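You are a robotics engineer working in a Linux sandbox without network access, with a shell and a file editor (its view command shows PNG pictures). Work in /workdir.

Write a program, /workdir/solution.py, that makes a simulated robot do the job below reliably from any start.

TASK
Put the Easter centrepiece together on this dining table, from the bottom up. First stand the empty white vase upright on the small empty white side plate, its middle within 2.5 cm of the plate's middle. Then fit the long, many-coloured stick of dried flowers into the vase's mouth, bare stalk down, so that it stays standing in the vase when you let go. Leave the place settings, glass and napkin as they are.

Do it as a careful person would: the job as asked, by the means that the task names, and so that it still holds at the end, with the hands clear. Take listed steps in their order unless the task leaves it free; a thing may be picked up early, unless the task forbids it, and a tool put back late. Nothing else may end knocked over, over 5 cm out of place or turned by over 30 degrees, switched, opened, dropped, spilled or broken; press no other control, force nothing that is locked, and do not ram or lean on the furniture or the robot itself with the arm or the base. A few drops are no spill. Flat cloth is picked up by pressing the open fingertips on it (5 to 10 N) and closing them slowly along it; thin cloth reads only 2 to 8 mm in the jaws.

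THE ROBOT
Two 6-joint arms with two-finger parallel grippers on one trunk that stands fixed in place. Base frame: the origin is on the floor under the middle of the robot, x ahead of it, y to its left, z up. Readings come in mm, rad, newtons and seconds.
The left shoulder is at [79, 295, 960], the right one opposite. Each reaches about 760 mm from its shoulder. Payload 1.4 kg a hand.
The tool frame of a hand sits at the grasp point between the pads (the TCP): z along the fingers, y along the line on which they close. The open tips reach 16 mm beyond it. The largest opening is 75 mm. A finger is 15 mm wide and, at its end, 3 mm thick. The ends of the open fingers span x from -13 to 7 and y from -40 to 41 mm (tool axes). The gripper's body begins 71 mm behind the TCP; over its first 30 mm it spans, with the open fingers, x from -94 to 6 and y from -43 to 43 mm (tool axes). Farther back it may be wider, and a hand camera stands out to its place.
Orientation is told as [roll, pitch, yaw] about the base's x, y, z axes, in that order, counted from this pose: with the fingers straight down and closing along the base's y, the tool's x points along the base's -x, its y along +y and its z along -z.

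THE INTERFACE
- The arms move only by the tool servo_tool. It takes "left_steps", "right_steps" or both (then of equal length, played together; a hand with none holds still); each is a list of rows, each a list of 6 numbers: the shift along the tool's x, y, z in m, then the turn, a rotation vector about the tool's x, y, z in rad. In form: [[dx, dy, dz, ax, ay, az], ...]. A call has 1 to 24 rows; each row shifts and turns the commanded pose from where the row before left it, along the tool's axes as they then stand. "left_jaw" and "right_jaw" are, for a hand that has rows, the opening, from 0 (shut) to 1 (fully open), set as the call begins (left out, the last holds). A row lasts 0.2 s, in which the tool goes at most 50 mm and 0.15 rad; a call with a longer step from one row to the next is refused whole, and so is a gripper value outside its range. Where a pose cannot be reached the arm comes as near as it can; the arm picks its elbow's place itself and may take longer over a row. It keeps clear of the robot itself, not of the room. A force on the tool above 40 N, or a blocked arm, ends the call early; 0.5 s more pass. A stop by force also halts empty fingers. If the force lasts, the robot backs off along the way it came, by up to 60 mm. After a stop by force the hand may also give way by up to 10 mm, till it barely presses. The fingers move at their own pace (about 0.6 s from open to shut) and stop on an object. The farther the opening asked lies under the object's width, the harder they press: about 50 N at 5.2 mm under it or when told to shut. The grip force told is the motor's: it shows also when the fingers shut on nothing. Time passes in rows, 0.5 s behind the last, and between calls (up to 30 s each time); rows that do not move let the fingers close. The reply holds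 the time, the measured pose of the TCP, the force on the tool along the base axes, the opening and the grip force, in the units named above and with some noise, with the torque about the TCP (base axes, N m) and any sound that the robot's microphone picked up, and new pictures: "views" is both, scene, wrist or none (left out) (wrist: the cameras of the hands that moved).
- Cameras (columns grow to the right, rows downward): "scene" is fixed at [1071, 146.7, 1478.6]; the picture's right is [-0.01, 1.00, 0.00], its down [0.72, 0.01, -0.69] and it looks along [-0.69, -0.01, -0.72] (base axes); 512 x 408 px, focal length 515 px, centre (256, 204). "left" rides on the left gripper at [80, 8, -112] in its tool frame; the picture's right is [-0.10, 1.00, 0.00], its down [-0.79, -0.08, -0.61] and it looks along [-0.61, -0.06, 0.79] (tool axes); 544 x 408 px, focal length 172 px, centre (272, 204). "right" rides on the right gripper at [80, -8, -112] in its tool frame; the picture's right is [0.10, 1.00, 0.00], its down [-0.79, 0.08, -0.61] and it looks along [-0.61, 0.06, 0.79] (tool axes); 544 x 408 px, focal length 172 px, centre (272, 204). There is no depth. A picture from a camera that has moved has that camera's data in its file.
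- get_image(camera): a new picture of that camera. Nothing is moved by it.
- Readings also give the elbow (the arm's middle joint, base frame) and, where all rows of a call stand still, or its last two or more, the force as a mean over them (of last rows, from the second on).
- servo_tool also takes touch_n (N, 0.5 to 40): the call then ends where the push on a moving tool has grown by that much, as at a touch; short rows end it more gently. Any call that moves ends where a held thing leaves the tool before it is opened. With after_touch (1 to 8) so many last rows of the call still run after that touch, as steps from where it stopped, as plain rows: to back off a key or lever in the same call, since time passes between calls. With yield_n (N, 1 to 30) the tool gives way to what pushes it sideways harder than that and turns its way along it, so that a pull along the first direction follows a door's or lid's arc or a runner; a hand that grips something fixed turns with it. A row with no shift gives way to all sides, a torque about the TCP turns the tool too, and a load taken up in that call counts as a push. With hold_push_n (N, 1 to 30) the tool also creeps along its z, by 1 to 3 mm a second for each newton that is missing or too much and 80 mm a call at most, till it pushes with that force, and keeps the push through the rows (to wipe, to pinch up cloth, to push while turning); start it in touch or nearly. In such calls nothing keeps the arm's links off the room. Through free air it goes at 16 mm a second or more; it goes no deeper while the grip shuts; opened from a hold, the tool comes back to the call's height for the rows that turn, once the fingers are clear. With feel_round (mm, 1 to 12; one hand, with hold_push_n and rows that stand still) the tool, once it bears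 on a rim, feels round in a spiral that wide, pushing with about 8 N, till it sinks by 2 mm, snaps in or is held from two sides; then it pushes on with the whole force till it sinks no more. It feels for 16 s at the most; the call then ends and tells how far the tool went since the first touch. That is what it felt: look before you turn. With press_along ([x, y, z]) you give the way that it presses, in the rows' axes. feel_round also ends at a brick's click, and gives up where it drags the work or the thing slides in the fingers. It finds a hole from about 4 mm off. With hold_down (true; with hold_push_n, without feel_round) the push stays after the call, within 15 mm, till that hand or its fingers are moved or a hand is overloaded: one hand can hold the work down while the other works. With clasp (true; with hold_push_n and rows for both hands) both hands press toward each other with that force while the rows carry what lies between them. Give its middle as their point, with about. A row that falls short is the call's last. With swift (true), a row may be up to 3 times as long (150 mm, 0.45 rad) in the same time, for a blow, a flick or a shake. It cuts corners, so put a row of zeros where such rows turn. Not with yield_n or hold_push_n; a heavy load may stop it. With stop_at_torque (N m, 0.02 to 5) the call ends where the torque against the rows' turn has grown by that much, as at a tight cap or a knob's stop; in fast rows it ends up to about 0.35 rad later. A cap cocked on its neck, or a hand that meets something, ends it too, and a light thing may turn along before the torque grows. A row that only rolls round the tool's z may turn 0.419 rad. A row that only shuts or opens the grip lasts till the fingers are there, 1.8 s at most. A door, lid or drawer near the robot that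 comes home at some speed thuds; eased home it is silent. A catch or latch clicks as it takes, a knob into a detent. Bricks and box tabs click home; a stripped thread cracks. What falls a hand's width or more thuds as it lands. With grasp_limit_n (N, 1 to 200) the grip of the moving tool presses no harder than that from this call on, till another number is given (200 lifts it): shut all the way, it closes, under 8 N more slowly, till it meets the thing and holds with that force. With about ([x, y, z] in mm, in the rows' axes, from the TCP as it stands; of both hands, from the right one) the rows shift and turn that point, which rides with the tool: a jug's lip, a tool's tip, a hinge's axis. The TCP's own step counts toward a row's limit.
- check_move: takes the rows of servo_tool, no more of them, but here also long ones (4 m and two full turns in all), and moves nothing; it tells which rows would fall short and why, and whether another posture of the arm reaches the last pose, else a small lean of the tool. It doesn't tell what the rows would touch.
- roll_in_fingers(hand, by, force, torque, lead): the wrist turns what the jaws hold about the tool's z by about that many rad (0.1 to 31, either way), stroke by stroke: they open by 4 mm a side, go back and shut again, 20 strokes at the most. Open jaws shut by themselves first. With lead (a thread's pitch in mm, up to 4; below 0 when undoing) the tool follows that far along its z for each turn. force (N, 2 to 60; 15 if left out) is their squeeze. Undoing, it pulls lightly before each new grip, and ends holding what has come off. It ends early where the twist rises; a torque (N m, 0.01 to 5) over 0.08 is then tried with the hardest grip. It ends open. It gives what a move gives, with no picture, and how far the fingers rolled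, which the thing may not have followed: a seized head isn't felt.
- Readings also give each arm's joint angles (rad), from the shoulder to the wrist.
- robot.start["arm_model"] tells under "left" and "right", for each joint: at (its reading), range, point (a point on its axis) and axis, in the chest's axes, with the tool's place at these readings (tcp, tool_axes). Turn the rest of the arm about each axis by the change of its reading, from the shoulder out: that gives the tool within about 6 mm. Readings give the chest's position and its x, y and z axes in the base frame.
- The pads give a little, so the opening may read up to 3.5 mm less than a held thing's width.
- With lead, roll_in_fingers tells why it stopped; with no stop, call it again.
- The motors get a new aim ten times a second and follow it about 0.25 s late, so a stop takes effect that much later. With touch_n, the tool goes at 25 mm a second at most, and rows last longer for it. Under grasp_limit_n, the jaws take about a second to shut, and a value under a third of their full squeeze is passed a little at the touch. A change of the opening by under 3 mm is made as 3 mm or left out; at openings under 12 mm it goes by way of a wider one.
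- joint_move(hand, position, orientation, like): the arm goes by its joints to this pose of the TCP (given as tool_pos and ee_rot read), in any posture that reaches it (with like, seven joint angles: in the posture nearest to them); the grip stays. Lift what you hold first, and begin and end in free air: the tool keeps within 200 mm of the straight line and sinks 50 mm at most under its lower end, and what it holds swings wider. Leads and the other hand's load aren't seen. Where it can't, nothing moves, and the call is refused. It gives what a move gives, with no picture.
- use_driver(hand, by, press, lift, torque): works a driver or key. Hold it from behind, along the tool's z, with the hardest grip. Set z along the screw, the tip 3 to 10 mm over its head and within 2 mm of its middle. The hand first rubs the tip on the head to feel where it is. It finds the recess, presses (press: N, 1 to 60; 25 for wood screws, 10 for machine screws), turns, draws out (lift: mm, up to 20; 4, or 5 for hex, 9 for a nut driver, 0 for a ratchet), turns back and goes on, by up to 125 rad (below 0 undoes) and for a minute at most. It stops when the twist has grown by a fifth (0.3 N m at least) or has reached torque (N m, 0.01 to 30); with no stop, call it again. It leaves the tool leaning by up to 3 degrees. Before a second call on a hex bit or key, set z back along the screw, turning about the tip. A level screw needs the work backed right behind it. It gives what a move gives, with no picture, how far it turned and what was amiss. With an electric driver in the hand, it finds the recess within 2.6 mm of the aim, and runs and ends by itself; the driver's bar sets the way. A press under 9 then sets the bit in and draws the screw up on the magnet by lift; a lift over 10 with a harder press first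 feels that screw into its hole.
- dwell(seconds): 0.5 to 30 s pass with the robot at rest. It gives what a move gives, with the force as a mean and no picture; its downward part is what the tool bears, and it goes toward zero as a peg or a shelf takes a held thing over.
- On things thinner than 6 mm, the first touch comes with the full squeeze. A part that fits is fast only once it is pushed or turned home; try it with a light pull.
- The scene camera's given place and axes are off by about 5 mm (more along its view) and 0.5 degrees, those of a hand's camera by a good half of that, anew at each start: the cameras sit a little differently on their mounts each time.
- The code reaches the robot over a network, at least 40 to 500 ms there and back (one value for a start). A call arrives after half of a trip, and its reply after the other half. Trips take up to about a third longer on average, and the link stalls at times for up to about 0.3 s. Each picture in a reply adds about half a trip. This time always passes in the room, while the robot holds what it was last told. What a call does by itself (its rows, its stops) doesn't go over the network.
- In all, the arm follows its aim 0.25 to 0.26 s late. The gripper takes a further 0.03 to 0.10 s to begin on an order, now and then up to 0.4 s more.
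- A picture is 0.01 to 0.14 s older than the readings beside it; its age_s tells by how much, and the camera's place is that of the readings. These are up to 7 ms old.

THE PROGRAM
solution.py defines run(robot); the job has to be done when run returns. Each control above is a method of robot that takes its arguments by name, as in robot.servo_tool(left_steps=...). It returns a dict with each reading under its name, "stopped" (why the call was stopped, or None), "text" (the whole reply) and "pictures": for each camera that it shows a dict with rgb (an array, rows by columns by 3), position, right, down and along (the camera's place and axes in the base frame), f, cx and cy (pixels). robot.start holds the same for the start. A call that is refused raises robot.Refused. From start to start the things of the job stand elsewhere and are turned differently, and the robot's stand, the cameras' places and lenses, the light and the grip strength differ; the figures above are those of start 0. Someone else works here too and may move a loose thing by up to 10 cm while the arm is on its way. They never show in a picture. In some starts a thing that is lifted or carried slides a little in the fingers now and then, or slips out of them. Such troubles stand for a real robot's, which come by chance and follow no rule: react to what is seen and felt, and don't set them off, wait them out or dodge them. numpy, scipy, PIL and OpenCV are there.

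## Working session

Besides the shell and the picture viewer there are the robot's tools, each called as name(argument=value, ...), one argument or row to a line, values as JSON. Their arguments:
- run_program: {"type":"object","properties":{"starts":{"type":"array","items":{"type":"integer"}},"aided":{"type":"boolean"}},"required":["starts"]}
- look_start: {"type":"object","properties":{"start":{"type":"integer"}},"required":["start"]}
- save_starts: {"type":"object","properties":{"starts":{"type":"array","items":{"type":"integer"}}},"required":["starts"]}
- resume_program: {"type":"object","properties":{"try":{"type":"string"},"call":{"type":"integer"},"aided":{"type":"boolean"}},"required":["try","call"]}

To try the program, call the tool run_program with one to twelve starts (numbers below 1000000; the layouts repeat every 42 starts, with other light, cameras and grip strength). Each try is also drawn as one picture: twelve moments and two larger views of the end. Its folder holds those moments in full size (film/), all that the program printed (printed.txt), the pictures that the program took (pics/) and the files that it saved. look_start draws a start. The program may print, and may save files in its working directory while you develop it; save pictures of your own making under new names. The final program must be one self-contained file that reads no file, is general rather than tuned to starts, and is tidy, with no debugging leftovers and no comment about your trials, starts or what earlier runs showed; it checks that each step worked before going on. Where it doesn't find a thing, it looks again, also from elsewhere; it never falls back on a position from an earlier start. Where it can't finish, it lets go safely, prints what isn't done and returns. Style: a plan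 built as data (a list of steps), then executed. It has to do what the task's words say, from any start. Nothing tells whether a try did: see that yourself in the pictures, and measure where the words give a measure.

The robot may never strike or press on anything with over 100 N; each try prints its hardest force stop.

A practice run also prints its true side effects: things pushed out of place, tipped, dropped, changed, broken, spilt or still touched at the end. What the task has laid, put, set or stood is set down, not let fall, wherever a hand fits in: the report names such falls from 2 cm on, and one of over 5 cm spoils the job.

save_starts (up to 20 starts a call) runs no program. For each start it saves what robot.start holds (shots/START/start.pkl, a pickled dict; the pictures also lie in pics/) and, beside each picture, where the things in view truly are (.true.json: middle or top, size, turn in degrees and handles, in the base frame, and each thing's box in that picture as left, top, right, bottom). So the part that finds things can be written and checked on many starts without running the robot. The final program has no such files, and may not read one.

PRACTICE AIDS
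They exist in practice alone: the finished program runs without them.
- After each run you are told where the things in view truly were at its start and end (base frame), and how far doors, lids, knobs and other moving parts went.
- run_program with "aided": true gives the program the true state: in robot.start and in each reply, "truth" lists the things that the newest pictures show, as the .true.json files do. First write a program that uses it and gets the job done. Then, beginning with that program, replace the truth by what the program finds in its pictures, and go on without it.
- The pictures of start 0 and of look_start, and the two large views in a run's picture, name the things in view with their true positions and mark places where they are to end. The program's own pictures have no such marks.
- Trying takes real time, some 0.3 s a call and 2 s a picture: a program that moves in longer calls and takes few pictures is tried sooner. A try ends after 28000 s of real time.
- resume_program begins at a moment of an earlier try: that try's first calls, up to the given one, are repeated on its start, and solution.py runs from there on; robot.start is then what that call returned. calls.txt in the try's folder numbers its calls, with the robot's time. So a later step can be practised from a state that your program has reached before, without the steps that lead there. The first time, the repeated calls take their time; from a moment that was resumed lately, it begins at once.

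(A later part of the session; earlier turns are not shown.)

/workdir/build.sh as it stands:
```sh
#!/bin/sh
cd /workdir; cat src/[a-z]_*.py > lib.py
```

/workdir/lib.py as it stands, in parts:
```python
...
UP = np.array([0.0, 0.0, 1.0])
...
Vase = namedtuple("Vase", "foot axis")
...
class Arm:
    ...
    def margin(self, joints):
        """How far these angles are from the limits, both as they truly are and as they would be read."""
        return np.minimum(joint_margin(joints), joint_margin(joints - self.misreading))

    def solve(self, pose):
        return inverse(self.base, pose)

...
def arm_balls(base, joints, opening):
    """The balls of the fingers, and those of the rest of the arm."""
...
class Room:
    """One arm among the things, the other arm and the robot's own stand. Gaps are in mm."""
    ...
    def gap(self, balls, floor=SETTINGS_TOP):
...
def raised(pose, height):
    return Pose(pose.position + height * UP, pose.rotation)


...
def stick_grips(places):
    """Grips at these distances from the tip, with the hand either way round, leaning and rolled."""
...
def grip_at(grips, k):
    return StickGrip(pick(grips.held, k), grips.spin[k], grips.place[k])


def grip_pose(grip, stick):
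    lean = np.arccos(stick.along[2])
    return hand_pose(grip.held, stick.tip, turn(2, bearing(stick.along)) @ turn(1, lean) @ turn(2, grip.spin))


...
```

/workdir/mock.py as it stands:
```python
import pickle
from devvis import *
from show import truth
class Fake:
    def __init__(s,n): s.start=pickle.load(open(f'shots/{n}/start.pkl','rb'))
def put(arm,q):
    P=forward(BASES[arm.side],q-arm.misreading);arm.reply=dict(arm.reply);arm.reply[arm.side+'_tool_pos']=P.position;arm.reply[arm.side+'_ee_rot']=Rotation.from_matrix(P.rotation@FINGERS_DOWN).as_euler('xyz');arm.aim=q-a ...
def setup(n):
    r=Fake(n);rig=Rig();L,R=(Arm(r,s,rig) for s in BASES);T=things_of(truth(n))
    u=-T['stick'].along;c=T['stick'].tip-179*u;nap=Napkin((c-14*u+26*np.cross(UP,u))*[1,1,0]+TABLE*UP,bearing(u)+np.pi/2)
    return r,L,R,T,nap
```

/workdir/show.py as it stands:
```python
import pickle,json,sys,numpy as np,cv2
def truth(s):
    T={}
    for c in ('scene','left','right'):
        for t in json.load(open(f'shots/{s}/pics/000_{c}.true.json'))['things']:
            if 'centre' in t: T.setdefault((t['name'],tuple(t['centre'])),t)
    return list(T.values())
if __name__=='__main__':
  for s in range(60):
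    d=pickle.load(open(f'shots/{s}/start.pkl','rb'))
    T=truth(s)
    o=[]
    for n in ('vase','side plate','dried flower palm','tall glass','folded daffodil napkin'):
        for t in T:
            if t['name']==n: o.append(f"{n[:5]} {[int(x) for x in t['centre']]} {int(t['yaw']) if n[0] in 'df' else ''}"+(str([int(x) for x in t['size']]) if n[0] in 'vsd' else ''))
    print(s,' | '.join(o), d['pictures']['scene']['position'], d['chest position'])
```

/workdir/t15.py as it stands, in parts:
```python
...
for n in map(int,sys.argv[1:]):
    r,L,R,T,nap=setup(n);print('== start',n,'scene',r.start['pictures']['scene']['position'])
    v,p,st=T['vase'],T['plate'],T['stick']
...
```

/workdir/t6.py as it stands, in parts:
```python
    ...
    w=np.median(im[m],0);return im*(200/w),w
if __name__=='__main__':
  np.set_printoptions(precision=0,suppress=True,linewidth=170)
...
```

View /workdir/start0/pics/000_scene.png

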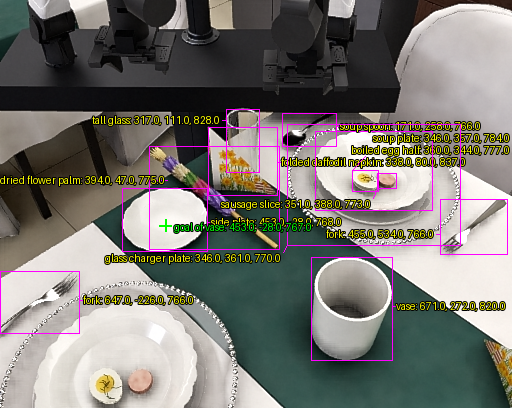

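```bash
cd /workdir && python3 show.py | cut -c1-230 | head -44; cat runs/006_start0/calls.txt | cut -c1-150 | head -80; ls runs/006_start0
```

```text
0 vase [671, 272, 820] [104, 104, 120] | side  [453, -28, 768] [152, 152, 17] | dried [394, 47, 775] -135[358, 32, 31] | tall  [317, 111, 828]  | folde [338, 80, 837] -133 [1071.   146.7 1478.6] [0.1, 0.1, 960.0]
1 vase [643, 187, 820] [104, 104, 120] | side  [488, -64, 768] [152, 152, 17] | dried [429, 12, 775] -135[358, 32, 31] | tall  [352, 76, 828]  | folde [374, 45, 837] -133 [1027.6 -314.8 1321.4] [0.1, 0.1, 960.0]
2 vase [691, 288, 820] [104, 104, 120] | side  [488, 7, 768] [152, 152, 17] | dried [429, 82, 775] -135[358, 32, 31] | tall  [352, 146, 828]  | folde [374, 115, 837] -133 [ 758.4 -508.1 1341.9] [-0.1, -0.0, 960.1]
3 vase [731, 263, 820] [104, 104, 120] | side  [523, -28, 768] [152, 152, 17] | dried [464, 47, 775] -135[358, 32, 31] | tall  [387, 111, 828]  | folde [409, 80, 837] -133 [ 713.1 -345.4 1581.8] [0.0, 0.1, 960.1]
4 vase [705, 214, 820] [104, 104, 120] | side  [488, -64, 768] [152, 152, 17] | dried [429, 12, 775] -135[358, 32, 31] | tall  [352, 76, 828]  | folde [374, 45, 837] -133 [ 401.9 -810.9 1688.4] [0.1, -0.2, 960.0]
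5 vase [655, 260, 820] [104, 104, 120] | side  [488, 7, 768] [152, 152, 17] | dried [429, 82, 775] -135[358, 32, 31] | tall  [352, 146, 828]  | folde [374, 115, 837] -133 [ 987.5 -550.9 1614.8] [-0.0, -0.1, 960.0]
6 vase [726, 18, 820] [104, 104, 120] | side  [350, -40, 768] [152, 152, 17] | dried [362, 55, 775] -180[358, 32, 31] | tall  [352, 155, 828]  | folde [346, 117, 837] -178 [1076.1  185.9 1432. ] [0.2, 0.1, 959.9]
7 vase [654, 189, 820] [104, 104, 120] | side  [488, -64, 768] [152, 152, 17] | dried [429, 12, 775] -135[358, 32, 31] | tall  [352, 76, 828]  | folde [374, 45, 837] -133 [ 330.  -494.2 1484.4] [0.1, 0.0, 960.0]
8 vase [644, 186, 820] [104, 104, 120] | side  [488, -64, 768] [152, 152, 17] | dried [429, 12, 775] -135[358, 32, 31] | tall  [352, 76, 828]  | folde [374, 45, 837] -133 [ 917.8  -30.7 1560.1] [0.1, -0.2, 959.9]
9 vase [724, 187, 820] [104, 104, 120] | side  [559, -64, 768] [152, 152, 17] | dried [500, 12, 775] -135[358, 32, 31] | tall  [423, 76, 828]  | folde [444, 45, 837] -133 [ 913.   354.6 1555.2] [-0.1, 0.1, 959.9]
10 vase [699, 237, 820] [104, 104, 120] | side  [523, -28, 768] [152, 152, 17] | dried [464, 47, 775] -135[358, 32, 31] | tall  [387, 111, 828]  | folde [409, 80, 837] -133 [ 698.2 -309.3 1590.1] [-0.1, -0.0, 960.0]
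11 vase [731, 199, 820] [104, 104, 120] | side  [559, -64, 768] [152, 152, 17] | dried [500, 12, 775] -135[358, 32, 31] | tall  [423, 76, 828]  | folde [444, 45, 837] -133 [ 715.3 -497.3 1450.3] [0.1, -0.0, 960.1]
12 vase [687, 223, 820] [104, 104, 120] | side  [488, -64, 768] [152, 152, 17] | dried [429, 12, 775] -135[358, 32, 31] | tall  [352, 76, 828]  | folde [374, 45, 837] -133 [ 780.5 -366.4 1481.9] [-0.2, -0.1, 960.0]
13 vase [668, 177, 820] [104, 104, 120] | side  [488, -64, 768] [152, 152, 17] | dried [429, 12, 775] -135[358, 32, 31] | tall  [352, 76, 828]  | folde [374, 45, 837] -133 [ 611.4 -546.1 1418.8] [-0.1, 0.2, 959.8]
14 vase [680, 192, 820] [104, 104, 120] | side  [488, -64, 768] [152, 152, 17] | dried [429, 12, 775] -135[358, 32, 31] | tall  [352, 76, 828]  | folde [374, 45, 837] -133 [ 607.5 -539.2 1442.1] [0.1, -0.1, 960.0]
15 vase [647, 196, 820] [104, 104, 120] | side  [488, -64, 768] [152, 152, 17] | dried [429, 12, 775] -135[358, 32, 31] | tall  [352, 76, 828]  | folde [374, 45, 837] -133 [1060.   224.4 1396.6] [0.1, 0.1, 960.0]
16 vase [695, 237, 820] [104, 104, 120] | side  [488, -64, 768] [152, 152, 17] | dried [429, 12, 775] -135[358, 32, 31] | tall  [352, 76, 828]  | folde [374, 45, 837] -133 [ 406.  -408.8 1580. ] [0.1, -0.1, 960.1]
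17 vase [633, 170, 820] [104, 104, 120] | side  [488, -64, 768] [152, 152, 17] | dried [429, 12, 775] -135[358, 32, 31] | tall  [352, 76, 828]  | folde [374, 45, 837] -133 [ 992.6 -256.9 1398.3] [0.2, 0.0, 960.1]
18 vase [626, 211, 820] [104, 104, 120] | side  [453, -28, 768] [152, 152, 17] | dried [394, 47, 775] -135[358, 32, 31] | tall  [317, 111, 828]  | folde [338, 80, 837] -133 [ 492.5 -391.8 1564.1] [0.1, -0.0, 960.0]
19 vase [641, 248, 820] [104, 104, 120] | side  [488, 7, 768] [152, 152, 17] | dried [429, 82, 775] -135[358, 32, 31] | tall  [352, 146, 828]  | folde [374, 115, 837] -133 [ 521.7 -537.9 1364.2] [-0.1, 0.1, 960.1]
20 vase [668, 204, 820] [104, 104, 120] | side  [488, -64, 768] [152, 152, 17] | dried [429, 12, 775] -135[358, 32, 31] | tall  [352, 76, 828]  | folde [374, 45, 837] -133 [1109.1 -500.9 1698.6] [0.1, 0.1, 960.1]
21 vase [646, 177, 820] [104, 104, 120] | side  [488, -64, 768] [152, 152, 17] | dried [429, 12, 775] -135[358, 32, 31] | tall  [352, 76, 828]  | folde [374, 45, 837] -133 [ 820.9 -469.1 1373.8] [-0.1, 0.1, 960.2]
22 vase [598, 199, 820] [104, 104, 120] | side  [453, -28, 768] [152, 152, 17] | dried [394, 47, 775] -135[358, 32, 31] | tall  [317, 111, 828]  | folde [338, 80, 837] -133 [ 671.8 -531.9 1361.5] [-0.1, -0.1, 960.1]
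23 vase [584, 202, 820] [104, 104, 120] | side  [453, -28, 768] [152, 152, 17] | dried [394, 47, 775] -135[358, 32, 31] | tall  [317, 111, 828]  | folde [338, 80, 837] -133 [ 903.2 -177.9 1478.2] [-0.1, -0.1, 959.9]
24 vase [646, 250, 820] [104, 104, 120] | side  [453, -28, 768] [152, 152, 17] | dried [394, 47, 775] -135[358, 32, 31] | tall  [317, 111, 828]  | folde [338, 80, 837] -133 [ 763.1 -455.8 1428.8] [0.0, -0.0, 960.1]
25 vase [635, 163, 820] [104, 104, 120] | side  [488, -64, 768] [152, 152, 17] | dried [429, 12, 775] -135[358, 32, 31] | tall  [352, 76, 828]  | folde [374, 45, 837] -133 [ 658.8 -455.1 1484.2] [-0.1, -0.0, 960.1]
26 vase [709, 291, 820] [104, 104, 120] | side  [488, 7, 768] [152, 152, 17] | dried [429, 82, 775] -135[358, 32, 31] | tall  [352, 146, 828]  | folde [374, 115, 837] -133 [ 471.7 -782.6 1656.7] [-0.0, -0.1, 959.9]
27 vase [631, 179, 820] [104, 104, 120] | side  [488, -64, 768] [152, 152, 17] | dried [429, 12, 775] -135[358, 32, 31] | tall  [352, 76, 828]  | folde [374, 45, 837] -133 [ 851.2   11.1 1586.7] [0.1, 0.1, 960.0]
28 vase [612, 217, 820] [104, 104, 120] | side  [453, -28, 768] [152, 152, 17] | dried [394, 47, 775] -135[358, 32, 31] | tall  [317, 111, 828]  | folde [338, 80, 837] -133 [ 586.7 -471.1 1464.5] [-0.2, 0.2, 959.9]
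29 vase [622, 233, 820] [104, 104, 120] | side  [453, -28, 768] [152, 152, 17] | dried [394, 47, 775] -135[358, 32, 31] | tall  [317, 111, 828]  | folde [338, 80, 837] -133 [ 851.1 -273.1 1512.9] [-0.0, 0.1, 960.0]
30 vase [781, 228, 820] [104, 104, 120] | side  [559, -64, 768] [152, 152, 17] | dried [500, 12, 775] -135[358, 32, 31] | tall  [423, 76, 828]  | folde [444, 45, 837] -133 [ 754.7 -540.2 1405.7] [-0.0, 0.0, 959.9]
31 vase [703, 216, 820] [104, 104, 120] | side  [488, -64, 768] [152, 152, 17] | dried [429, 12, 775] -135[358, 32, 31] | tall  [352, 76, 828]  | folde [374, 45, 837] -133 [1349.  -431.2 1499.4] [0.0, 0.1, 960.0]
32 vase [684, 273, 820] [104, 104, 120] | side  [488, 7, 768] [152, 152, 17] | dried [429, 82, 775] -135[358, 32, 31] | tall  [352, 146, 828]  | folde [374, 115, 837] -133 [ 945.9  324.7 1553.8] [-0.1, -0.1, 959.9]
33 vase [654, 186, 820] [104, 104, 120] | side  [488, -64, 768] [152, 152, 17] | dried [429, 12, 775] -135[358, 32, 31] | tall  [352, 76, 828]  | folde [374, 45, 837] -133 [ 558.8  643.  1591.8] [-0.1, -0.1, 960.1]
34 vase [609, 216, 820] [104, 104, 120] | side  [453, -28, 768] [152, 152, 17] | dried [394, 47, 775] -135[358, 32, 31] | tall  [317, 111, 828]  | folde [338, 80, 837] -133 [ 864.  -438.2 1334.2] [-0.0, 0.1, 960.0]
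35 vase [635, 243, 820] [104, 104, 120] | side  [453, -28, 768] [152, 152, 17] | dried [394, 47, 775] -135[358, 32, 31] | tall  [317, 111, 828]  | folde [338, 80, 837] -133 [ 923.3 -212.4 1483.9] [0.1, 0.0, 960.1]
36 vase [723, 175, 820] [104, 104, 120] | side  [559, -64, 768] [152, 152, 17] | dried [500, 12, 775] -135[358, 32, 31] | tall  [423, 76, 828]  | folde [444, 45, 837] -133 [ 678.9 -402.4 1544.5] [0.1, -0.0, 960.0]
37 vase [675, 267, 820] [104, 104, 120] | side  [453, -28, 768] [152, 152, 17] | dried [394, 47, 775] -135[358, 32, 31] | tall  [317, 111, 828]  | folde [338, 80, 837] -133 [ 512.4 -541.6 1431.3] [-0.0, -0.0, 960.2]
38 vase [646, 164, 820] [104, 104, 120] | side  [488, -64, 768] [152, 152, 17] | dried [429, 12, 775] -135[358, 32, 31] | tall  [352, 76, 828]  | folde [374, 45, 837] -133 [ 881.8 -243.1 1517.5] [0.1, -0.0, 960.0]
39 vase [680, 203, 820] [104, 104, 120] | side  [523, -28, 768] [152, 152, 17] | dried [464, 47, 775] -135[358, 32, 31] | tall  [387, 111, 828]  | folde [409, 80, 837] -133 [ 181.4 -534.1 1315.5] [0.1, 0.2, 960.0]
40 vase [716, 166, 820] [104, 104, 120] | side  [559, -64, 768] [152, 152, 17] | dried [500, 12, 775] -135[358, 32, 31] | tall  [423, 76, 828]  | folde [444, 45, 837] -133 [ 537.  -428.2 1540. ] [-0.1, -0.0, 959.8]
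41 vase [716, 181, 820] [104, 104, 120] | side  [559, -64, 768] [152, 152, 17] | dried [500, 12, 775] -135[358, 32, 31] | tall  [423, 76, 828]  | folde [444, 45, 837] -133 [ 389.1 -358.8 1612.4] [0.0, 0.0, 960.0]
42 vase [671, 272, 820] [104, 104, 120] | side  [453, -28, 768] [152, 152, 17] | dried [394, 47, 775] -135[358, 32, 31] | tall  [317, 111, 828]  | folde [338, 80, 837] -133 [ 505.6 -599.8 1347.1] [-0.1, -0.0, 959.9]
43 vase [643, 187, 820] [104, 104, 120] | side  [488, -64, 768] [152, 152, 17] | dried [429, 12, 775] -135[358, 32, 31] | tall  [352, 76, 828]  | folde [374, 45, 837] -133 [ 850.3 -550.2 1807.3] [0.1, -0.1, 960.0]
1 2.8 s servo_tool
2 5.4 s servo_tool
3 7.2 s servo_tool
4 9.4 s servo_tool
5 10.4 s servo_tool
6 12.6 s servo_tool
7 15.6 s servo_tool
8 16.7 s servo_tool
9 17.7 s servo_tool
10 18.7 s servo_tool
11 19.8 s servo_tool
12 22.9 s servo_tool
13 27.0 s servo_tool
14 28.4 s servo_tool
15 29.4 s servo_tool
16 30.4 s servo_tool
17 31.4 s servo_tool
18 33.0 s servo_tool
19 34.2 s servo_tool
20 35.4 s servo_tool
21 36.6 s servo_tool
22 37.8 s servo_tool
23 39.0 s servo_tool
24 40.2 s servo_tool
25 41.2 s servo_tool
26 44.5 s servo_tool
27 46.3 s servo_tool
28 47.8 s servo_tool
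29 53.4 s servo_tool
30 55.1 s servo_tool
31 57.2 s servo_tool
32 58.2 s servo_tool
33 59.2 s servo_tool
34 60.3 s servo_tool
35 62.7 s servo_tool
36 64.8 s servo_tool
37 67.1 s servo_tool
38 72.7 s servo_tool
39 74.0 s servo_tool
40 75.0 s servo_tool
41 78.2 s servo_tool
42 80.7 s servo_tool
43 83.4 s servo_tool
44 87.0 s servo_tool
calls.txt
film
film.png
log.pkl
pics
printed.txt
solution.py
```

```bash
cd /workdir && cat runs/006_start0/solution.py; cat runs/006_start0/printed.txt | cut -c1-220
```

```text
import sys; sys.path.insert(0,'/workdir')
from devlib import *
from core import *
def T(h,n):
    return [t for t in h.last['truth'] if t['name']==n and 'centre' in t][0]
def jq(h):
    q=ik(BASE[h.side],h.p,h.R)[0];m=ik(BASE[h.side],*h.meas())[0];print('    q',np.round(m,2).tolist(),'dq',np.round(np.degrees(m-q),2).tolist())
def settle(h,p,R,n=3,tag='',**kw):
    for i in range(n):
        mp,mR=h.meas()
        if np.linalg.norm(mp-p)<2.5 and np.linalg.norm(Rot.from_matrix(mR@R.T).as_rotvec())<0.015:break
        h.go(h.p+p-mp,R@mR.T@h.R,step=10,tag=tag+' fix',**kw);print('    off',h.meas()[0]-p)
def jmove(h,p,R,tag='',lift=0,**kw):
    q0=ik(BASE[h.side],h.p,h.R)[0];q1=ik(BASE[h.side],p,R)[0];t=np.linspace(0,1,25)[1:,None]
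    P,RR=fk(BASE[h.side],q0+(q1-q0)*t+np.sin(np.pi*t)*lift*np.array([0,-1,-0.3,0,0,0]));rows=[]
    for a,b in zip(P,RR): rows+=h.rows(a,b,45,.14);h.p,h.R=a,b
    while rows:
        h.last=h.robot.servo_tool(left_steps=rows[:24],**(kw if len(rows)<=24 else {}));rows=rows[24:]
    h.report(tag)
def run(robot):
    L=H(robot,'left');R=H(robot,'right')
    R.go([250,-330,1000],deg(0,-10,0))
    L.go([560,320,1000],deg(0,-45,-3),jaw=0.5,tag='pre1')
    L.go([660,321,910],deg(0,-45,-3),views='wrist',tag='pre3')
    L.go([672,321,858],step=10,tag='in');settle(L,np.array([672,321,862.]),L.R);jq(L)
    L.go(L.p,jaw=0,still=5,tag='grip')
    L.go(L.p+[0,0,110],step=10,tag='lift');jq(L)
    L.go(L.p,tag='still');L.go(L.p+[0,0,-3],tag='dn3');L.go(L.p+[0,0,-10],tag='dn10');jq(L);L.go(L.p+[0,0,-20],tag='dn20',views='both');jq(L);print(T(L,'vase'))
    L.go(L.p+[-60,-120,30],deg(0,-52,-35),step=15,tag='carry');jq(L)
    Rp=deg(0,-45,-65);pp=np.array([453,-28,869.])+49*Rp[:,1]
    L.go(pp+[0,0,75],deg(0,-52,-65),step=15,tag='over');jq(L)
    settle(L,pp+[0,0,30],Rp,tag='hover');jq(L)
    L.go(L.p,views='both');print(T(L,'vase'))
    for i in range(7):
        L.go(L.p+[0,0,-10],step=5,tag='down');print('     ',L.meas()[0]-pp)
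    L.go(L.p,Rp,views='both',tag='level');print(T(L,'vase'))
    L.go(L.p,jaw=0.4,still=4,tag='open')
    L.go(L.p+[0,0,70],step=15,views='both',tag='up');print(T(L,'vase'))
    V=np.array(T(L,'vase')['centre'])
    u=np.array([1,1,0])/2**.5;C=np.array([394,47,775.]);s=-110
    G=rot(1,np.radians(20));S=np.c_[u,np.cross(-UP,u),-UP];Rg=S@G;pg=C+s*u+[0,0,3]
    L.go(L.p+[0,0,60],tag='up2')
    jmove(L,pg+[0,0,140],Rg,'above',lift=0.15,views='both',left_jaw=0.8)
    L.go(pg+[0,0,50],views='both',tag='near');L.go(pg,step=10,tag='at');settle(L,pg,Rg)
    L.go(L.p,jaw=0,still=6,views='both',tag='grip')
    L.go(L.p+[0,0,50],step=10,views='both',tag='lift');print(T(L,'dried flower palm'))
    L.go(L.p+[0,0,110],step=20,tag='lift2')
    def pose(lean,off,z,az=np.radians(239),sp=np.radians(255)):
        S=rot(2,az)@rot(1,np.radians(90+lean))@rot(0,sp);tip=np.r_[V[:2],z]+np.array([np.cos(az),np.sin(az),0])*off
        return tip-S[:,0]*(179-s),S@G
    print([ik(BASE['left'],*pose(*a)) for a in ((10,0,930),(18,-20,830),(29,-38,775))])
    jmove(L,*pose(10,0,930),'upright',lift=0.2,views='both');settle(L,*pose(10,0,930));L.go(L.p,views='both');print(T(L,'dried flower palm'))
    def rel(a,b,**k):
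        pa,Ra=pose(*a);pb,Rb=pose(*b);L.go(L.p+pb-pa,Rb@Ra.T@L.R,step=12,views='both',**k);print(T(L,'dried flower palm'),T(L,'vase'))
    rel((10,0,930),(18,-20,830));rel((18,-20,830),(29,-38,775))
    L.go(L.p,jaw=1,still=5,views='both',tag='open');print(T(L,'dried flower palm'),T(L,'vase'))
    L.go(L.p-90*L.R[:,2],step=15,still=5,views='both',tag='away');print(T(L,'dried flower palm'),T(L,'vase'))
    pickle.dump(L.log,open('log.pkl','wb'))
 t=2.8 cmd[ 250. -330. 1000.] err[-0.2 -1.8  0.1] rot[-0.4  0.5 -0.1] F[4.5, 0.6, 2.5] w=74.9 g=0.1 stop=None
pre1 t=5.4 cmd[ 560.  320. 1000.] err[-5.6 -2.4  0.2] rot[-0.1  0.6  0.5] F[-8.2, -1.4, -3.2] w=37.8 g=0.1 stop=None
pre3 t=7.2 cmd[660. 321. 910.] err[-3.7 -0.3  2.1] rot[-0.1  0.2  0.2] F[-13.3, 0.2, -1.7] w=37.8 g=0.0 stop=None
in t=9.4 cmd[672. 321. 858.] err[-0.2  0.7  8.6] rot[-0.1 -0.3  0.2] F[0.0, -0.6, 1.6] w=37.8 g=0.1 stop=None
 fix t=10.4 cmd[672.2 320.3 853.4] err[0.2 1.3 8.6] rot[-0.2 -0.3  0.3] F[-1.1, -0.2, 1.7] w=37.8 g=0.1 stop=None
    off [0.4 0.6 0. ]
    q [0.05, 0.91, 1.13, 0.31, -0.07, -0.07] dq [0.14, -0.79, -0.35, 0.78, -0.0, 0.28]
grip t=12.6 cmd[672.2 320.3 853.4] err[ 0.1 -1.4  8.8] rot[-0.5 -0.3 -0.3] F[-4.0, 0.2, 1.6] w=11.3 g=50.1 stop=None
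lift t=15.6 cmd[672.2 320.3 963.4] err[-12.5   2.1 -25.2] rot[0.4 4.4 0.2] F[-14.1, -0.7, -7.6] w=10.9 g=50.4 stop=None
    q [0.05, 0.91, 0.79, 0.74, -0.06, -0.08] dq [0.09, 0.64, 2.3, 1.5, 0.52, -0.31]
still t=16.7 cmd[672.2 320.3 963.4] err[-13.    1.8 -25. ] rot[0.4 4.6 0.2] F[-8.6, 0.3, -6.4] w=10.9 g=49.5 stop=None
dn3 t=17.7 cmd[672.2 320.3 960.4] err[-12.9   1.7 -22. ] rot[0.4 4.6 0.2] F[2.5, -0.7, -2.1] w=10.9 g=50.4 stop=None
dn10 t=18.7 cmd[672.2 320.3 950.4] err[-14.7   0.9 -27.4] rot[0.3 5.3 0.1] F[3.8, 0.1, -2.7] w=10.9 g=50.1 stop=None
    q [0.05, 0.91, 0.85, 0.7, -0.06, -0.08] dq [-0.02, 1.28, 1.21, 2.81, 0.55, -0.28]
dn20 t=19.8 cmd[672.2 320.3 930.4] err[-14.5   1.4 -28.5] rot[0.3 5.3 0.1] F[8.3, 1.0, -2.0] w=10.9 g=50.4 stop=None
    q [0.05, 0.91, 0.93, 0.62, -0.06, -0.08] dq [0.03, 1.67, 0.74, 2.89, 0.51, -0.32]
{'name': 'vase', 'centre': [646.0, 278.0, 858.0], 'size': [104.0, 104.0, 120.0], 'yaw': 133.0, 'tilt': 5, 'foot_top_z': [791.0, 924.0]}
carry t=22.9 cmd[612.2 200.3 960.4] err[-10.6   8.5 -35.3] rot[1.9 5.5 1.2] F[4.9, -0.3, -5.0] w=10.9 g=49.7 stop=None
    q [-0.08, 0.62, 1.39, 0.4, -0.38, -0.35] dq [0.28, 2.41, 0.91, 2.42, 1.66, -0.36]
over t=27.0 cmd[497.4  -7.3 944. ] err[ -8.9  13.  -26.7] rot[3.7 3.3 1.1] F[-8.3, 3.8, -6.4] w=10.9 g=50.4 stop=None
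    q [-0.49, 0.53, 1.56, 0.34, -0.46, -0.44] dq [0.2, 1.02, 1.77, 2.14, 1.85, -0.6]
hover fix t=28.4 cmd[506.3 -20.3 925.7] err[ -9.5  10.9 -21.8] rot[3.  2.8 0.6] F[-5.8, 4.1, -5.2] w=10.9 g=50.2 stop=None
    off [-0.6 -2.1  4.9]
hover fix t=29.4 cmd[506.9 -18.2 920.8] err[ -9.2   9.8 -17.8] rot[2.5 2.3 0.3] F[-1.4, 0.4, -3.2] w=10.9 g=50.3 stop=None
    off [ 0.3 -1.1  4. ]
hover fix t=30.4 cmd[506.6 -17.1 916.8] err[ -8.5  10.5 -18.5] rot[2.7 2.3 0.5] F[-1.3, 0.9, -1.2] w=10.9 g=49.9 stop=None
    off [ 0.7  0.7 -0.7]
    q [-0.52, 0.62, 1.47, 0.37, -0.42, -0.46] dq [0.14, 0.38, 1.73, 1.47, 1.15, -0.58]
 t=31.4 cmd[506.6 -17.1 916.8] err[ -8.8  10.  -18.2] rot[2.7 2.3 0.4] F[-1.1, 1.6, -2.5] w=10.9 g=50.1 stop=None
{'name': 'vase', 'centre': [456.0, -19.0, 853.0], 'size': [104.0, 104.0, 120.0], 'yaw': 71.0, 'tilt': 1, 'foot_top_z': [792.0, 915.0]}
down t=33.0 cmd[506.6 -17.1 906.8] err[ -8.2   9.7 -15.4] rot[2.7 2.3 0.4] F[-3.5, 2.9, -3.2] w=10.9 g=50.4 stop=None
      [ 1.  -0.1 22.4]
down t=34.2 cmd[506.6 -17.1 896.8] err[ -9.1   9.5 -13.9] rot[2.8 2.4 0.4] F[1.7, 0.0, -0.9] w=10.9 g=50.1 stop=None
      [ 0.1 -0.3 13.9]
down t=35.4 cmd[506.6 -17.1 886.8] err[ -7.7   8.5 -11.5] rot[2.5 2.  0.4] F[1.5, -0.5, -0.8] w=10.9 g=49.7 stop=None
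      [ 1.5 -1.3  6.3]
down t=36.6 cmd[506.6 -17.1 876.8] err[-6.7  6.3 -3.6] rot[1.8 1.4 0.2] F[0.0, 0.3, 1.1] w=10.9 g=50.1 stop=None
      [ 2.5 -3.5  4.2]
down t=37.8 cmd[506.6 -17.1 866.8] err[-7.5  2.2  4.5] rot[ 0.7  1.3 -0.3] F[0.3, 0.6, 3.4] w=10.9 g=50.1 stop=None
      [ 1.7 -7.6  2.3]
down t=39.0 cmd[506.6 -17.1 856.8] err[-7.6  1.6 13.8] rot[ 0.4  1.3 -0.4] F[-2.6, 2.1, 6.1] w=10.9 g=50.0 stop=None
      [ 1.6 -8.2  1.6]
down t=40.2 cmd[506.6 -17.1 846.8] err[-7.4  1.3 22.5] rot[-0.6  1.4 -0.5] F[-0.2, 1.0, 11.2] w=10.9 g=50.2 stop=None
      [ 1.8 -8.5  0.3]
level t=41.2 cmd[506.6 -17.1 846.8] err[-5.5 -0.8 22.8] rot[-2.1  0.4 -0.7] F[-8.1, 6.1, 6.6] w=10.9 g=50.1 stop=None
{'name': 'vase', 'centre': [459.0, -31.0, 828.0], 'size': [104.0, 104.0, 120.0], 'yaw': 71.0, 'tilt': 2, 'foot_top_z': [765.0, 891.0]}
open t=44.5 cmd[506.6 -17.1 846.8] err[-9.3  2.2 21.6] rot[-1.9  1.5 -0.7] F[0.7, -0.2, 0.3] w=30.0 g=0.0 stop=None
up t=46.3 cmd[506.6 -17.1 916.8] err[ -1.4   1.  -10.5] rot[0.1 0.9 0.2] F[1.3, 0.8, -2.6] w=30.0 g=0.0 stop=None
{'name': 'vase', 'centre': [455.0, -29.0, 824.0], 'size': [104.0, 104.0, 120.0], 'yaw': 71.0, 'tilt': 0, 'foot_top_z': [764.0, 884.0]}
up2 t=47.8 cmd[506.6 -17.1 976.8] err[-0.5  0.8 -9.9] rot[0.1 0.9 0.1] F[-0.7, 0.6, -2.6] w=30.0 g=0.1 stop=None
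above t=53.4 cmd[316.2 -30.8 918. ] err[-0.3 -1.1  5.6] rot[-1.7 -0.1  0.5] F[0.8, -1.2, 1.8] w=60.1 g=0.1 stop=None
near t=55.1 cmd[316.2 -30.8 828. ] err[-1.  -1.6  6.3] rot[-0.9 -0.1  0.5] F[0.0, 0.6, 1.5] w=60.1 g=0.1 stop=None
at t=57.2 cmd[316.2 -30.8 778. ] err[-1.2 -2.8  5.5] rot[-0.8  0.   0.5] F[-1.5, 0.2, 1.1] w=60.1 g=0.0 stop=None
 fix t=58.2 cmd[317.4 -28.  772.5] err[-1.3 -4.5  8.8] rot[-1.2 -0.1  0.4] F[-1.1, -1.4, 2.1] w=60.1 g=0.1 stop=None
    off [-0.1 -1.7  3.3]
 fix t=59.2 cmd[317.6 -26.2 769.2] err[-1.6 -5.7 11.8] rot[-1.3 -0.4  0.1] F[-3.8, 5.4, 4.4] w=60.1 g=0.1 stop=None
    off [-0.2 -1.1  3. ]
 fix t=60.3 cmd[317.8 -25.1 766.2] err[-1.4 -7.3 14.8] rot[-1.6 -0.9 -0.2] F[-2.0, 0.7, 5.6] w=60.1 g=0.0 stop=None
    off [ 0.2 -1.6  3. ]
grip t=62.7 cmd[317.8 -25.1 766.2] err[ 1.1 -8.3 14.5] rot[-1.4 -1.5 -0.5] F[-1.5, 0.4, 4.3] w=10.5 g=50.4 stop=None
lift t=64.8 cmd[317.8 -25.1 816.2] err[-2.5  2.5 -6.1] rot[ 1.   0.2 -0.1] F[-1.5, 3.2, -1.7] w=10.5 g=50.3 stop=None
{'name': 'dried flower palm', 'centre': [394.0, 54.0, 804.0], 'size': [358.0, 32.0, 31.0], 'yaw': -136.0, 'tilt': 5, 'foot_top_z': [786.0, 822.0]}
lift2 t=67.1 cmd[317.8 -25.1 926.2] err[-0.1  2.  -7.3] rot[ 1.   0.3 -0.1] F[1.8, -3.7, -2.6] w=10.5 g=50.3 stop=None
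[(array([-1. ,  0.4,  0.8,  0.7,  0.7,  0.1]), np.float64(0.20070614140132192)), (array([-1.1,  0.3,  1.5,  0.2,  0.8, -0. ]), np.float64(0.6973723856714314)), (array([-1.2,  0.5,  1.6, -0.2,  1. , -0.2]), np.float64(0.5
upright t=72.7 cmd[ 429.2  -72.  1214.6] err[-3.  -0.4  0.1] rot[ 0.6  0.2 -0.5] F[-5.1, 7.7, -7.8] w=10.5 g=50.1 stop=None
 fix t=74.0 cmd[ 432.1  -71.6 1214.5] err[-3.7 -0.9  1.2] rot[ 0.4  0.2 -0.5] F[-0.2, 0.5, 0.5] w=10.5 g=49.7 stop=None
    off [-0.8 -0.5  1.1]
 t=75.0 cmd[ 432.1  -71.6 1214.5] err[-3.7 -0.9  1.2] rot[ 0.4  0.2 -0.5] F[-0.3, -0.1, 0.4] w=10.5 g=50.5 stop=None
{'name': 'dried flower palm', 'centre': [440.0, -58.0, 1107.0], 'size': [358.0, 32.0, 31.0], 'yaw': -125.0, 'tilt': 93, 'foot_top_z': [928.0, 1286.0]}
 t=78.2 cmd[ 422.3  -88.  1104.8] err[-0.2  0.2 -2.1] rot[ 0.4  0.5 -0.2] F[1.3, -0.6, 1.9] w=10.5 g=49.9 stop=None
{'name': 'dried flower palm', 'centre': [445.0, -57.0, 997.0], 'size': [358.0, 32.0, 31.0], 'yaw': -123.0, 'tilt': 95, 'foot_top_z': [823.0, 1172.0]} {'name': 'vase', 'centre': [455.0, -29.0, 824.0], 'size': [104.0, 104.
 t=80.7 cmd[ 405.4 -116.1 1027.7] err[-2.2 -3.8  7.5] rot[-2.1  0.1 -1.1] F[0.8, -4.8, 1.7] w=10.5 g=50.0 stop=None
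{'name': 'dried flower palm', 'centre': [436.0, -79.0, 937.0], 'size': [358.0, 32.0, 31.0], 'yaw': -127.0, 'tilt': 99, 'foot_top_z': [772.0, 1103.0]} {'name': 'vase', 'centre': [455.0, -29.0, 824.0], 'size': [104.0, 104.
open t=83.4 cmd[ 405.4 -116.1 1027.7] err[-2.2 -1.1  6.9] rot[-1.5 -0.1 -0.3] F[-0.3, 2.7, -0.3] w=74.9 g=0.0 stop=None
{'name': 'dried flower palm', 'centre': [424.0, -81.0, 922.0], 'size': [358.0, 32.0, 31.0], 'yaw': -132.0, 'tilt': 98, 'foot_top_z': [761.0, 1083.0]} {'name': 'vase', 'centre': [455.0, -29.0, 824.0], 'size': [104.0, 104.
away t=87.0 cmd[ 317.6 -103.6 1043.3] err[ 0.4 -3.6 -2.1] rot[ 0.2  0.2 -0. ] F[1.5, -3.5, -0.4] w=74.9 g=0.0 stop=None
{'name': 'dried flower palm', 'centre': [424.0, -81.0, 922.0], 'size': [358.0, 32.0, 31.0], 'yaw': -132.0, 'tilt': 98, 'foot_top_z': [761.0, 1083.0]} {'name': 'vase', 'centre': [455.0, -29.0, 824.0], 'size': [104.0, 104.
```

View /workdir/runs/006_start0/film.png

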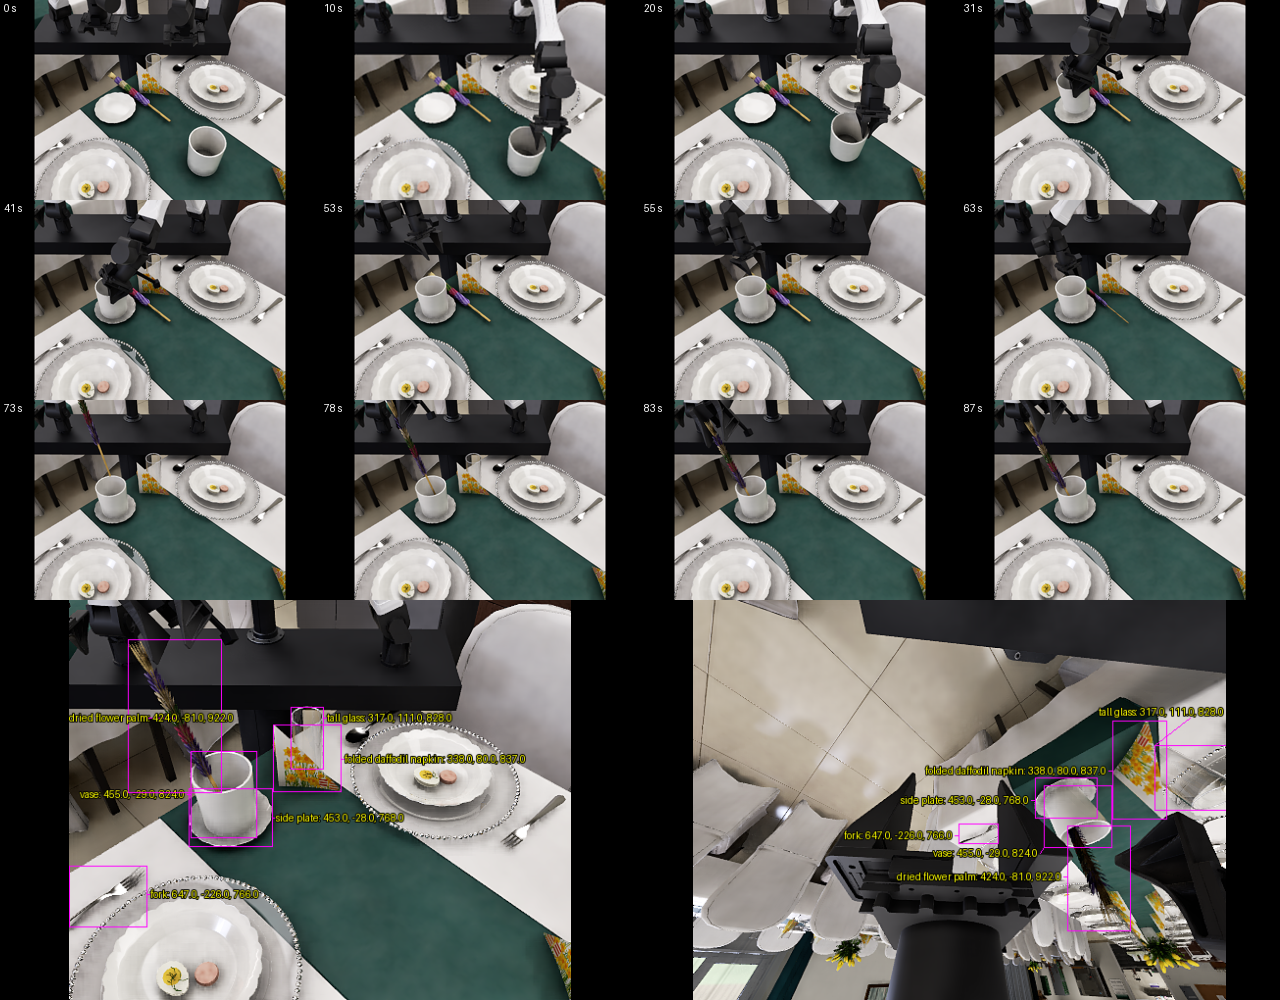

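```bash
cd /workdir && sh build.sh && cat > t16.py <<'E'
import sys,time
from mock import *
np.set_printoptions(precision=0,suppress=True,linewidth=170)
def explain(room,q,opening,floor=0):
    f,rest=arm_balls(room.arm.base,q,opening)
    gf=np.array([room.gap(b[None],floor) for b in f]);gr=np.array([room.gap(b[None]) for b in rest])
    return f'q {np.round(q,2).tolist()} marg {600*room.arm.margin(q):.0f} fing {gf.min():.0f}@{gf.argmin()} rest {gr.min():.0f}@{gr.argmin()}'
if __name__=='__main__':
  for n in map(int,sys.argv[1:]):
    r,L,R,T,nap=setup(n);print('== start',n)
    v,p,st=T['vase'],T['plate'],T['stick']
    put(R,np.array([-0.5,-0.5,1.5,0.5,0,0]))
    v2=Vase(p+4*UP,UP);room=Room(L,R,[p,v2,nap])
    grips,awk=stick_grips([289])
    for k in range(len(awk)):
        g=grip_at(grips,k)
        if abs(g.spin%np.pi)>0.01: continue
        print(np.round(g.held.along,2).tolist(),np.round(g.spin,2))
        for h in (0,35,100,180): print('   ',h,explain(room,L.solve(raised(grip_pose(g,st),h)),56))
E
python3 t16.py 0 | head -70
```

```text
== start 0
[-0.94, 0.0, 0.34] 0.0
    0 q [-0.87, 0.74, 1.61, 0.75, -0.35, -1.48] marg 348 fing 26@2 rest 14@9
    35 q [-0.87, 0.68, 1.57, 0.86, -0.35, -1.48] marg 348 fing 32@2 rest 14@9
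    100 q [-0.87, 0.6, 1.44, 1.08, -0.35, -1.48] marg 274 fing 50@6 rest 42@10
    180 q [-0.87, 0.57, 1.15, 1.38, -0.35, -1.48] marg 91 fing 87@4 rest 116@10
[-0.98, 0.0, 0.17] 0.0
    0 q [-0.94, 0.76, 1.59, 0.77, -0.17, -1.41] marg 390 fing 30@2 rest 6@10
    35 q [-0.94, 0.69, 1.55, 0.87, -0.17, -1.41] marg 390 fing 37@2 rest 7@10
    100 q [-0.94, 0.61, 1.41, 1.09, -0.17, -1.41] marg 267 fing 54@0 rest 55@10
    180 q [-0.94, 0.59, 1.12, 1.4, -0.17, -1.41] marg 82 fing 86@4 rest 118@11
[-1.0, 0.0, -0.0] 0.0
    0 q [-1.01, 0.8, 1.55, 0.8, -0.0, -1.34] marg 430 fing 34@4 rest 6@10
    35 q [-1.01, 0.73, 1.5, 0.91, -0.0, -1.34] marg 378 fing 43@4 rest 13@10
    100 q [-1.01, 0.65, 1.37, 1.12, -0.0, -1.34] marg 250 fing 53@0 rest 70@10
    180 q [-1.01, 0.63, 1.09, 1.42, -0.0, -1.34] marg 67 fing 84@4 rest 105@14
[-0.98, 0.0, -0.17] 0.0
    0 q [-1.08, 0.85, 1.48, 0.86, 0.17, -1.27] marg 406 fing 33@4 rest 12@2
    35 q [-1.08, 0.79, 1.44, 0.96, 0.17, -1.27] marg 346 fing 42@0 rest 33@10
    100 q [-1.08, 0.7, 1.32, 1.17, 0.17, -1.27] marg 220 fing 53@0 rest 79@2
    180 q [-1.08, 0.68, 1.04, 1.47, 0.17, -1.27] marg 38 fing 85@4 rest 90@14
[-0.94, 0.0, -0.34] 0.0
    0 q [-1.14, 0.93, 1.4, 0.94, 0.33, -1.2] marg 358 fing 33@4 rest -4@2
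    35 q [-1.14, 0.87, 1.37, 1.03, 0.33, -1.2] marg 301 fing 42@0 rest 31@2
    100 q [-1.14, 0.78, 1.25, 1.23, 0.33, -1.2] marg 181 fing 52@0 rest 64@2
    180 q [-1.14, 0.75, 0.98, 1.53, 0.33, -1.2] marg 2 fing 85@4 rest 76@14
[-0.87, 0.0, -0.5] 0.0
    0 q [-1.19, 1.03, 1.29, 1.04, 0.48, -1.12] marg 296 fing 32@4 rest -21@2
    35 q [-1.19, 0.96, 1.27, 1.13, 0.48, -1.12] marg 243 fing 42@0 rest 13@7
    100 q [-1.19, 0.87, 1.17, 1.32, 0.48, -1.12] marg 130 fing 47@3 rest 52@2
    180 q [-1.19, 0.83, 0.92, 1.61, 0.48, -1.12] marg -44 fing 85@4 rest 65@14
[0.94, 0.0, 0.34] 3.14
    0 q [-0.67, 0.83, 1.6, 0.76, -0.35, 1.45] marg 364 fing -27@7 rest -24@3
    35 q [-0.67, 0.76, 1.57, 0.86, -0.35, 1.45] marg 364 fing -27@7 rest -24@3
    100 q [-0.67, 0.65, 1.47, 1.06, -0.35, 1.45] marg 283 fing -9@7 rest -14@3
    180 q [-0.67, 0.6, 1.23, 1.35, -0.35, 1.45] marg 110 fing 49@7 rest 66@3
[0.98, 0.0, 0.17] 3.14
    0 q [-0.74, 0.78, 1.61, 0.75, -0.17, 1.52] marg 322 fing -25@7 rest -17@3
    35 q [-0.74, 0.71, 1.58, 0.86, -0.17, 1.52] marg 322 fing -25@7 rest -17@3
    100 q [-0.74, 0.62, 1.46, 1.07, -0.17, 1.52] marg 280 fing -3@7 rest 2@3
    180 q [-0.74, 0.58, 1.21, 1.37, -0.17, 1.52] marg 102 fing 63@7 rest 82@3
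[1.0, 0.0, -0.0] 3.14
    0 q [-0.81, 0.76, 1.61, 0.77, -0.0, 1.59] marg 280 fing -18@7 rest -11@3
    35 q [-0.81, 0.69, 1.57, 0.88, -0.0, 1.59] marg 280 fing -17@7 rest -11@3
    100 q [-0.81, 0.6, 1.45, 1.09, -0.0, 1.59] marg 267 fing 9@7 rest 19@3
    180 q [-0.81, 0.57, 1.17, 1.39, -0.0, 1.59] marg 86 fing 76@7 rest 96@3
[0.98, 0.0, -0.17] 3.14
    0 q [-0.88, 0.76, 1.59, 0.81, 0.17, 1.67] marg 236 fing -17@7 rest -3@3
    35 q [-0.88, 0.69, 1.55, 0.92, 0.17, 1.67] marg 236 fing -8@3 rest 1@3
    100 q [-0.88, 0.61, 1.41, 1.14, 0.17, 1.67] marg 236 fing 24@7 rest 37@3
    180 q [-0.88, 0.59, 1.13, 1.44, 0.17, 1.67] marg 56 fing 85@0 rest 112@3
[0.94, 0.0, -0.34] 3.14
    0 q [-0.95, 0.78, 1.55, 0.88, 0.34, 1.75] marg 187 fing -7@7 rest 10@3
    35 q [-0.95, 0.72, 1.5, 0.98, 0.34, 1.75] marg 187 fing 1@3 rest 18@3
    100 q [-0.95, 0.64, 1.36, 1.2, 0.34, 1.75] marg 187 fing 39@7 rest 55@3
    180 q [-0.95, 0.63, 1.07, 1.51, 0.34, 1.75] marg 17 fing 85@0 rest 116@11
[0.87, 0.0, -0.5] 3.14
    0 q [-1.02, 0.83, 1.48, 0.97, 0.51, 1.84] marg 131 fing 6@7 rest 18@10
    35 q [-1.02, 0.77, 1.44, 1.07, 0.51, 1.84] marg 131 fing 12@3 rest 36@2
    100 q [-1.02, 0.69, 1.3, 1.28, 0.51, 1.84] marg 131 fing 52@4 rest 70@10
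    180 q [-1.02, 0.68, 1.0, 1.59, 0.51, 1.84] marg -35 fing 85@0 rest 104@14
```

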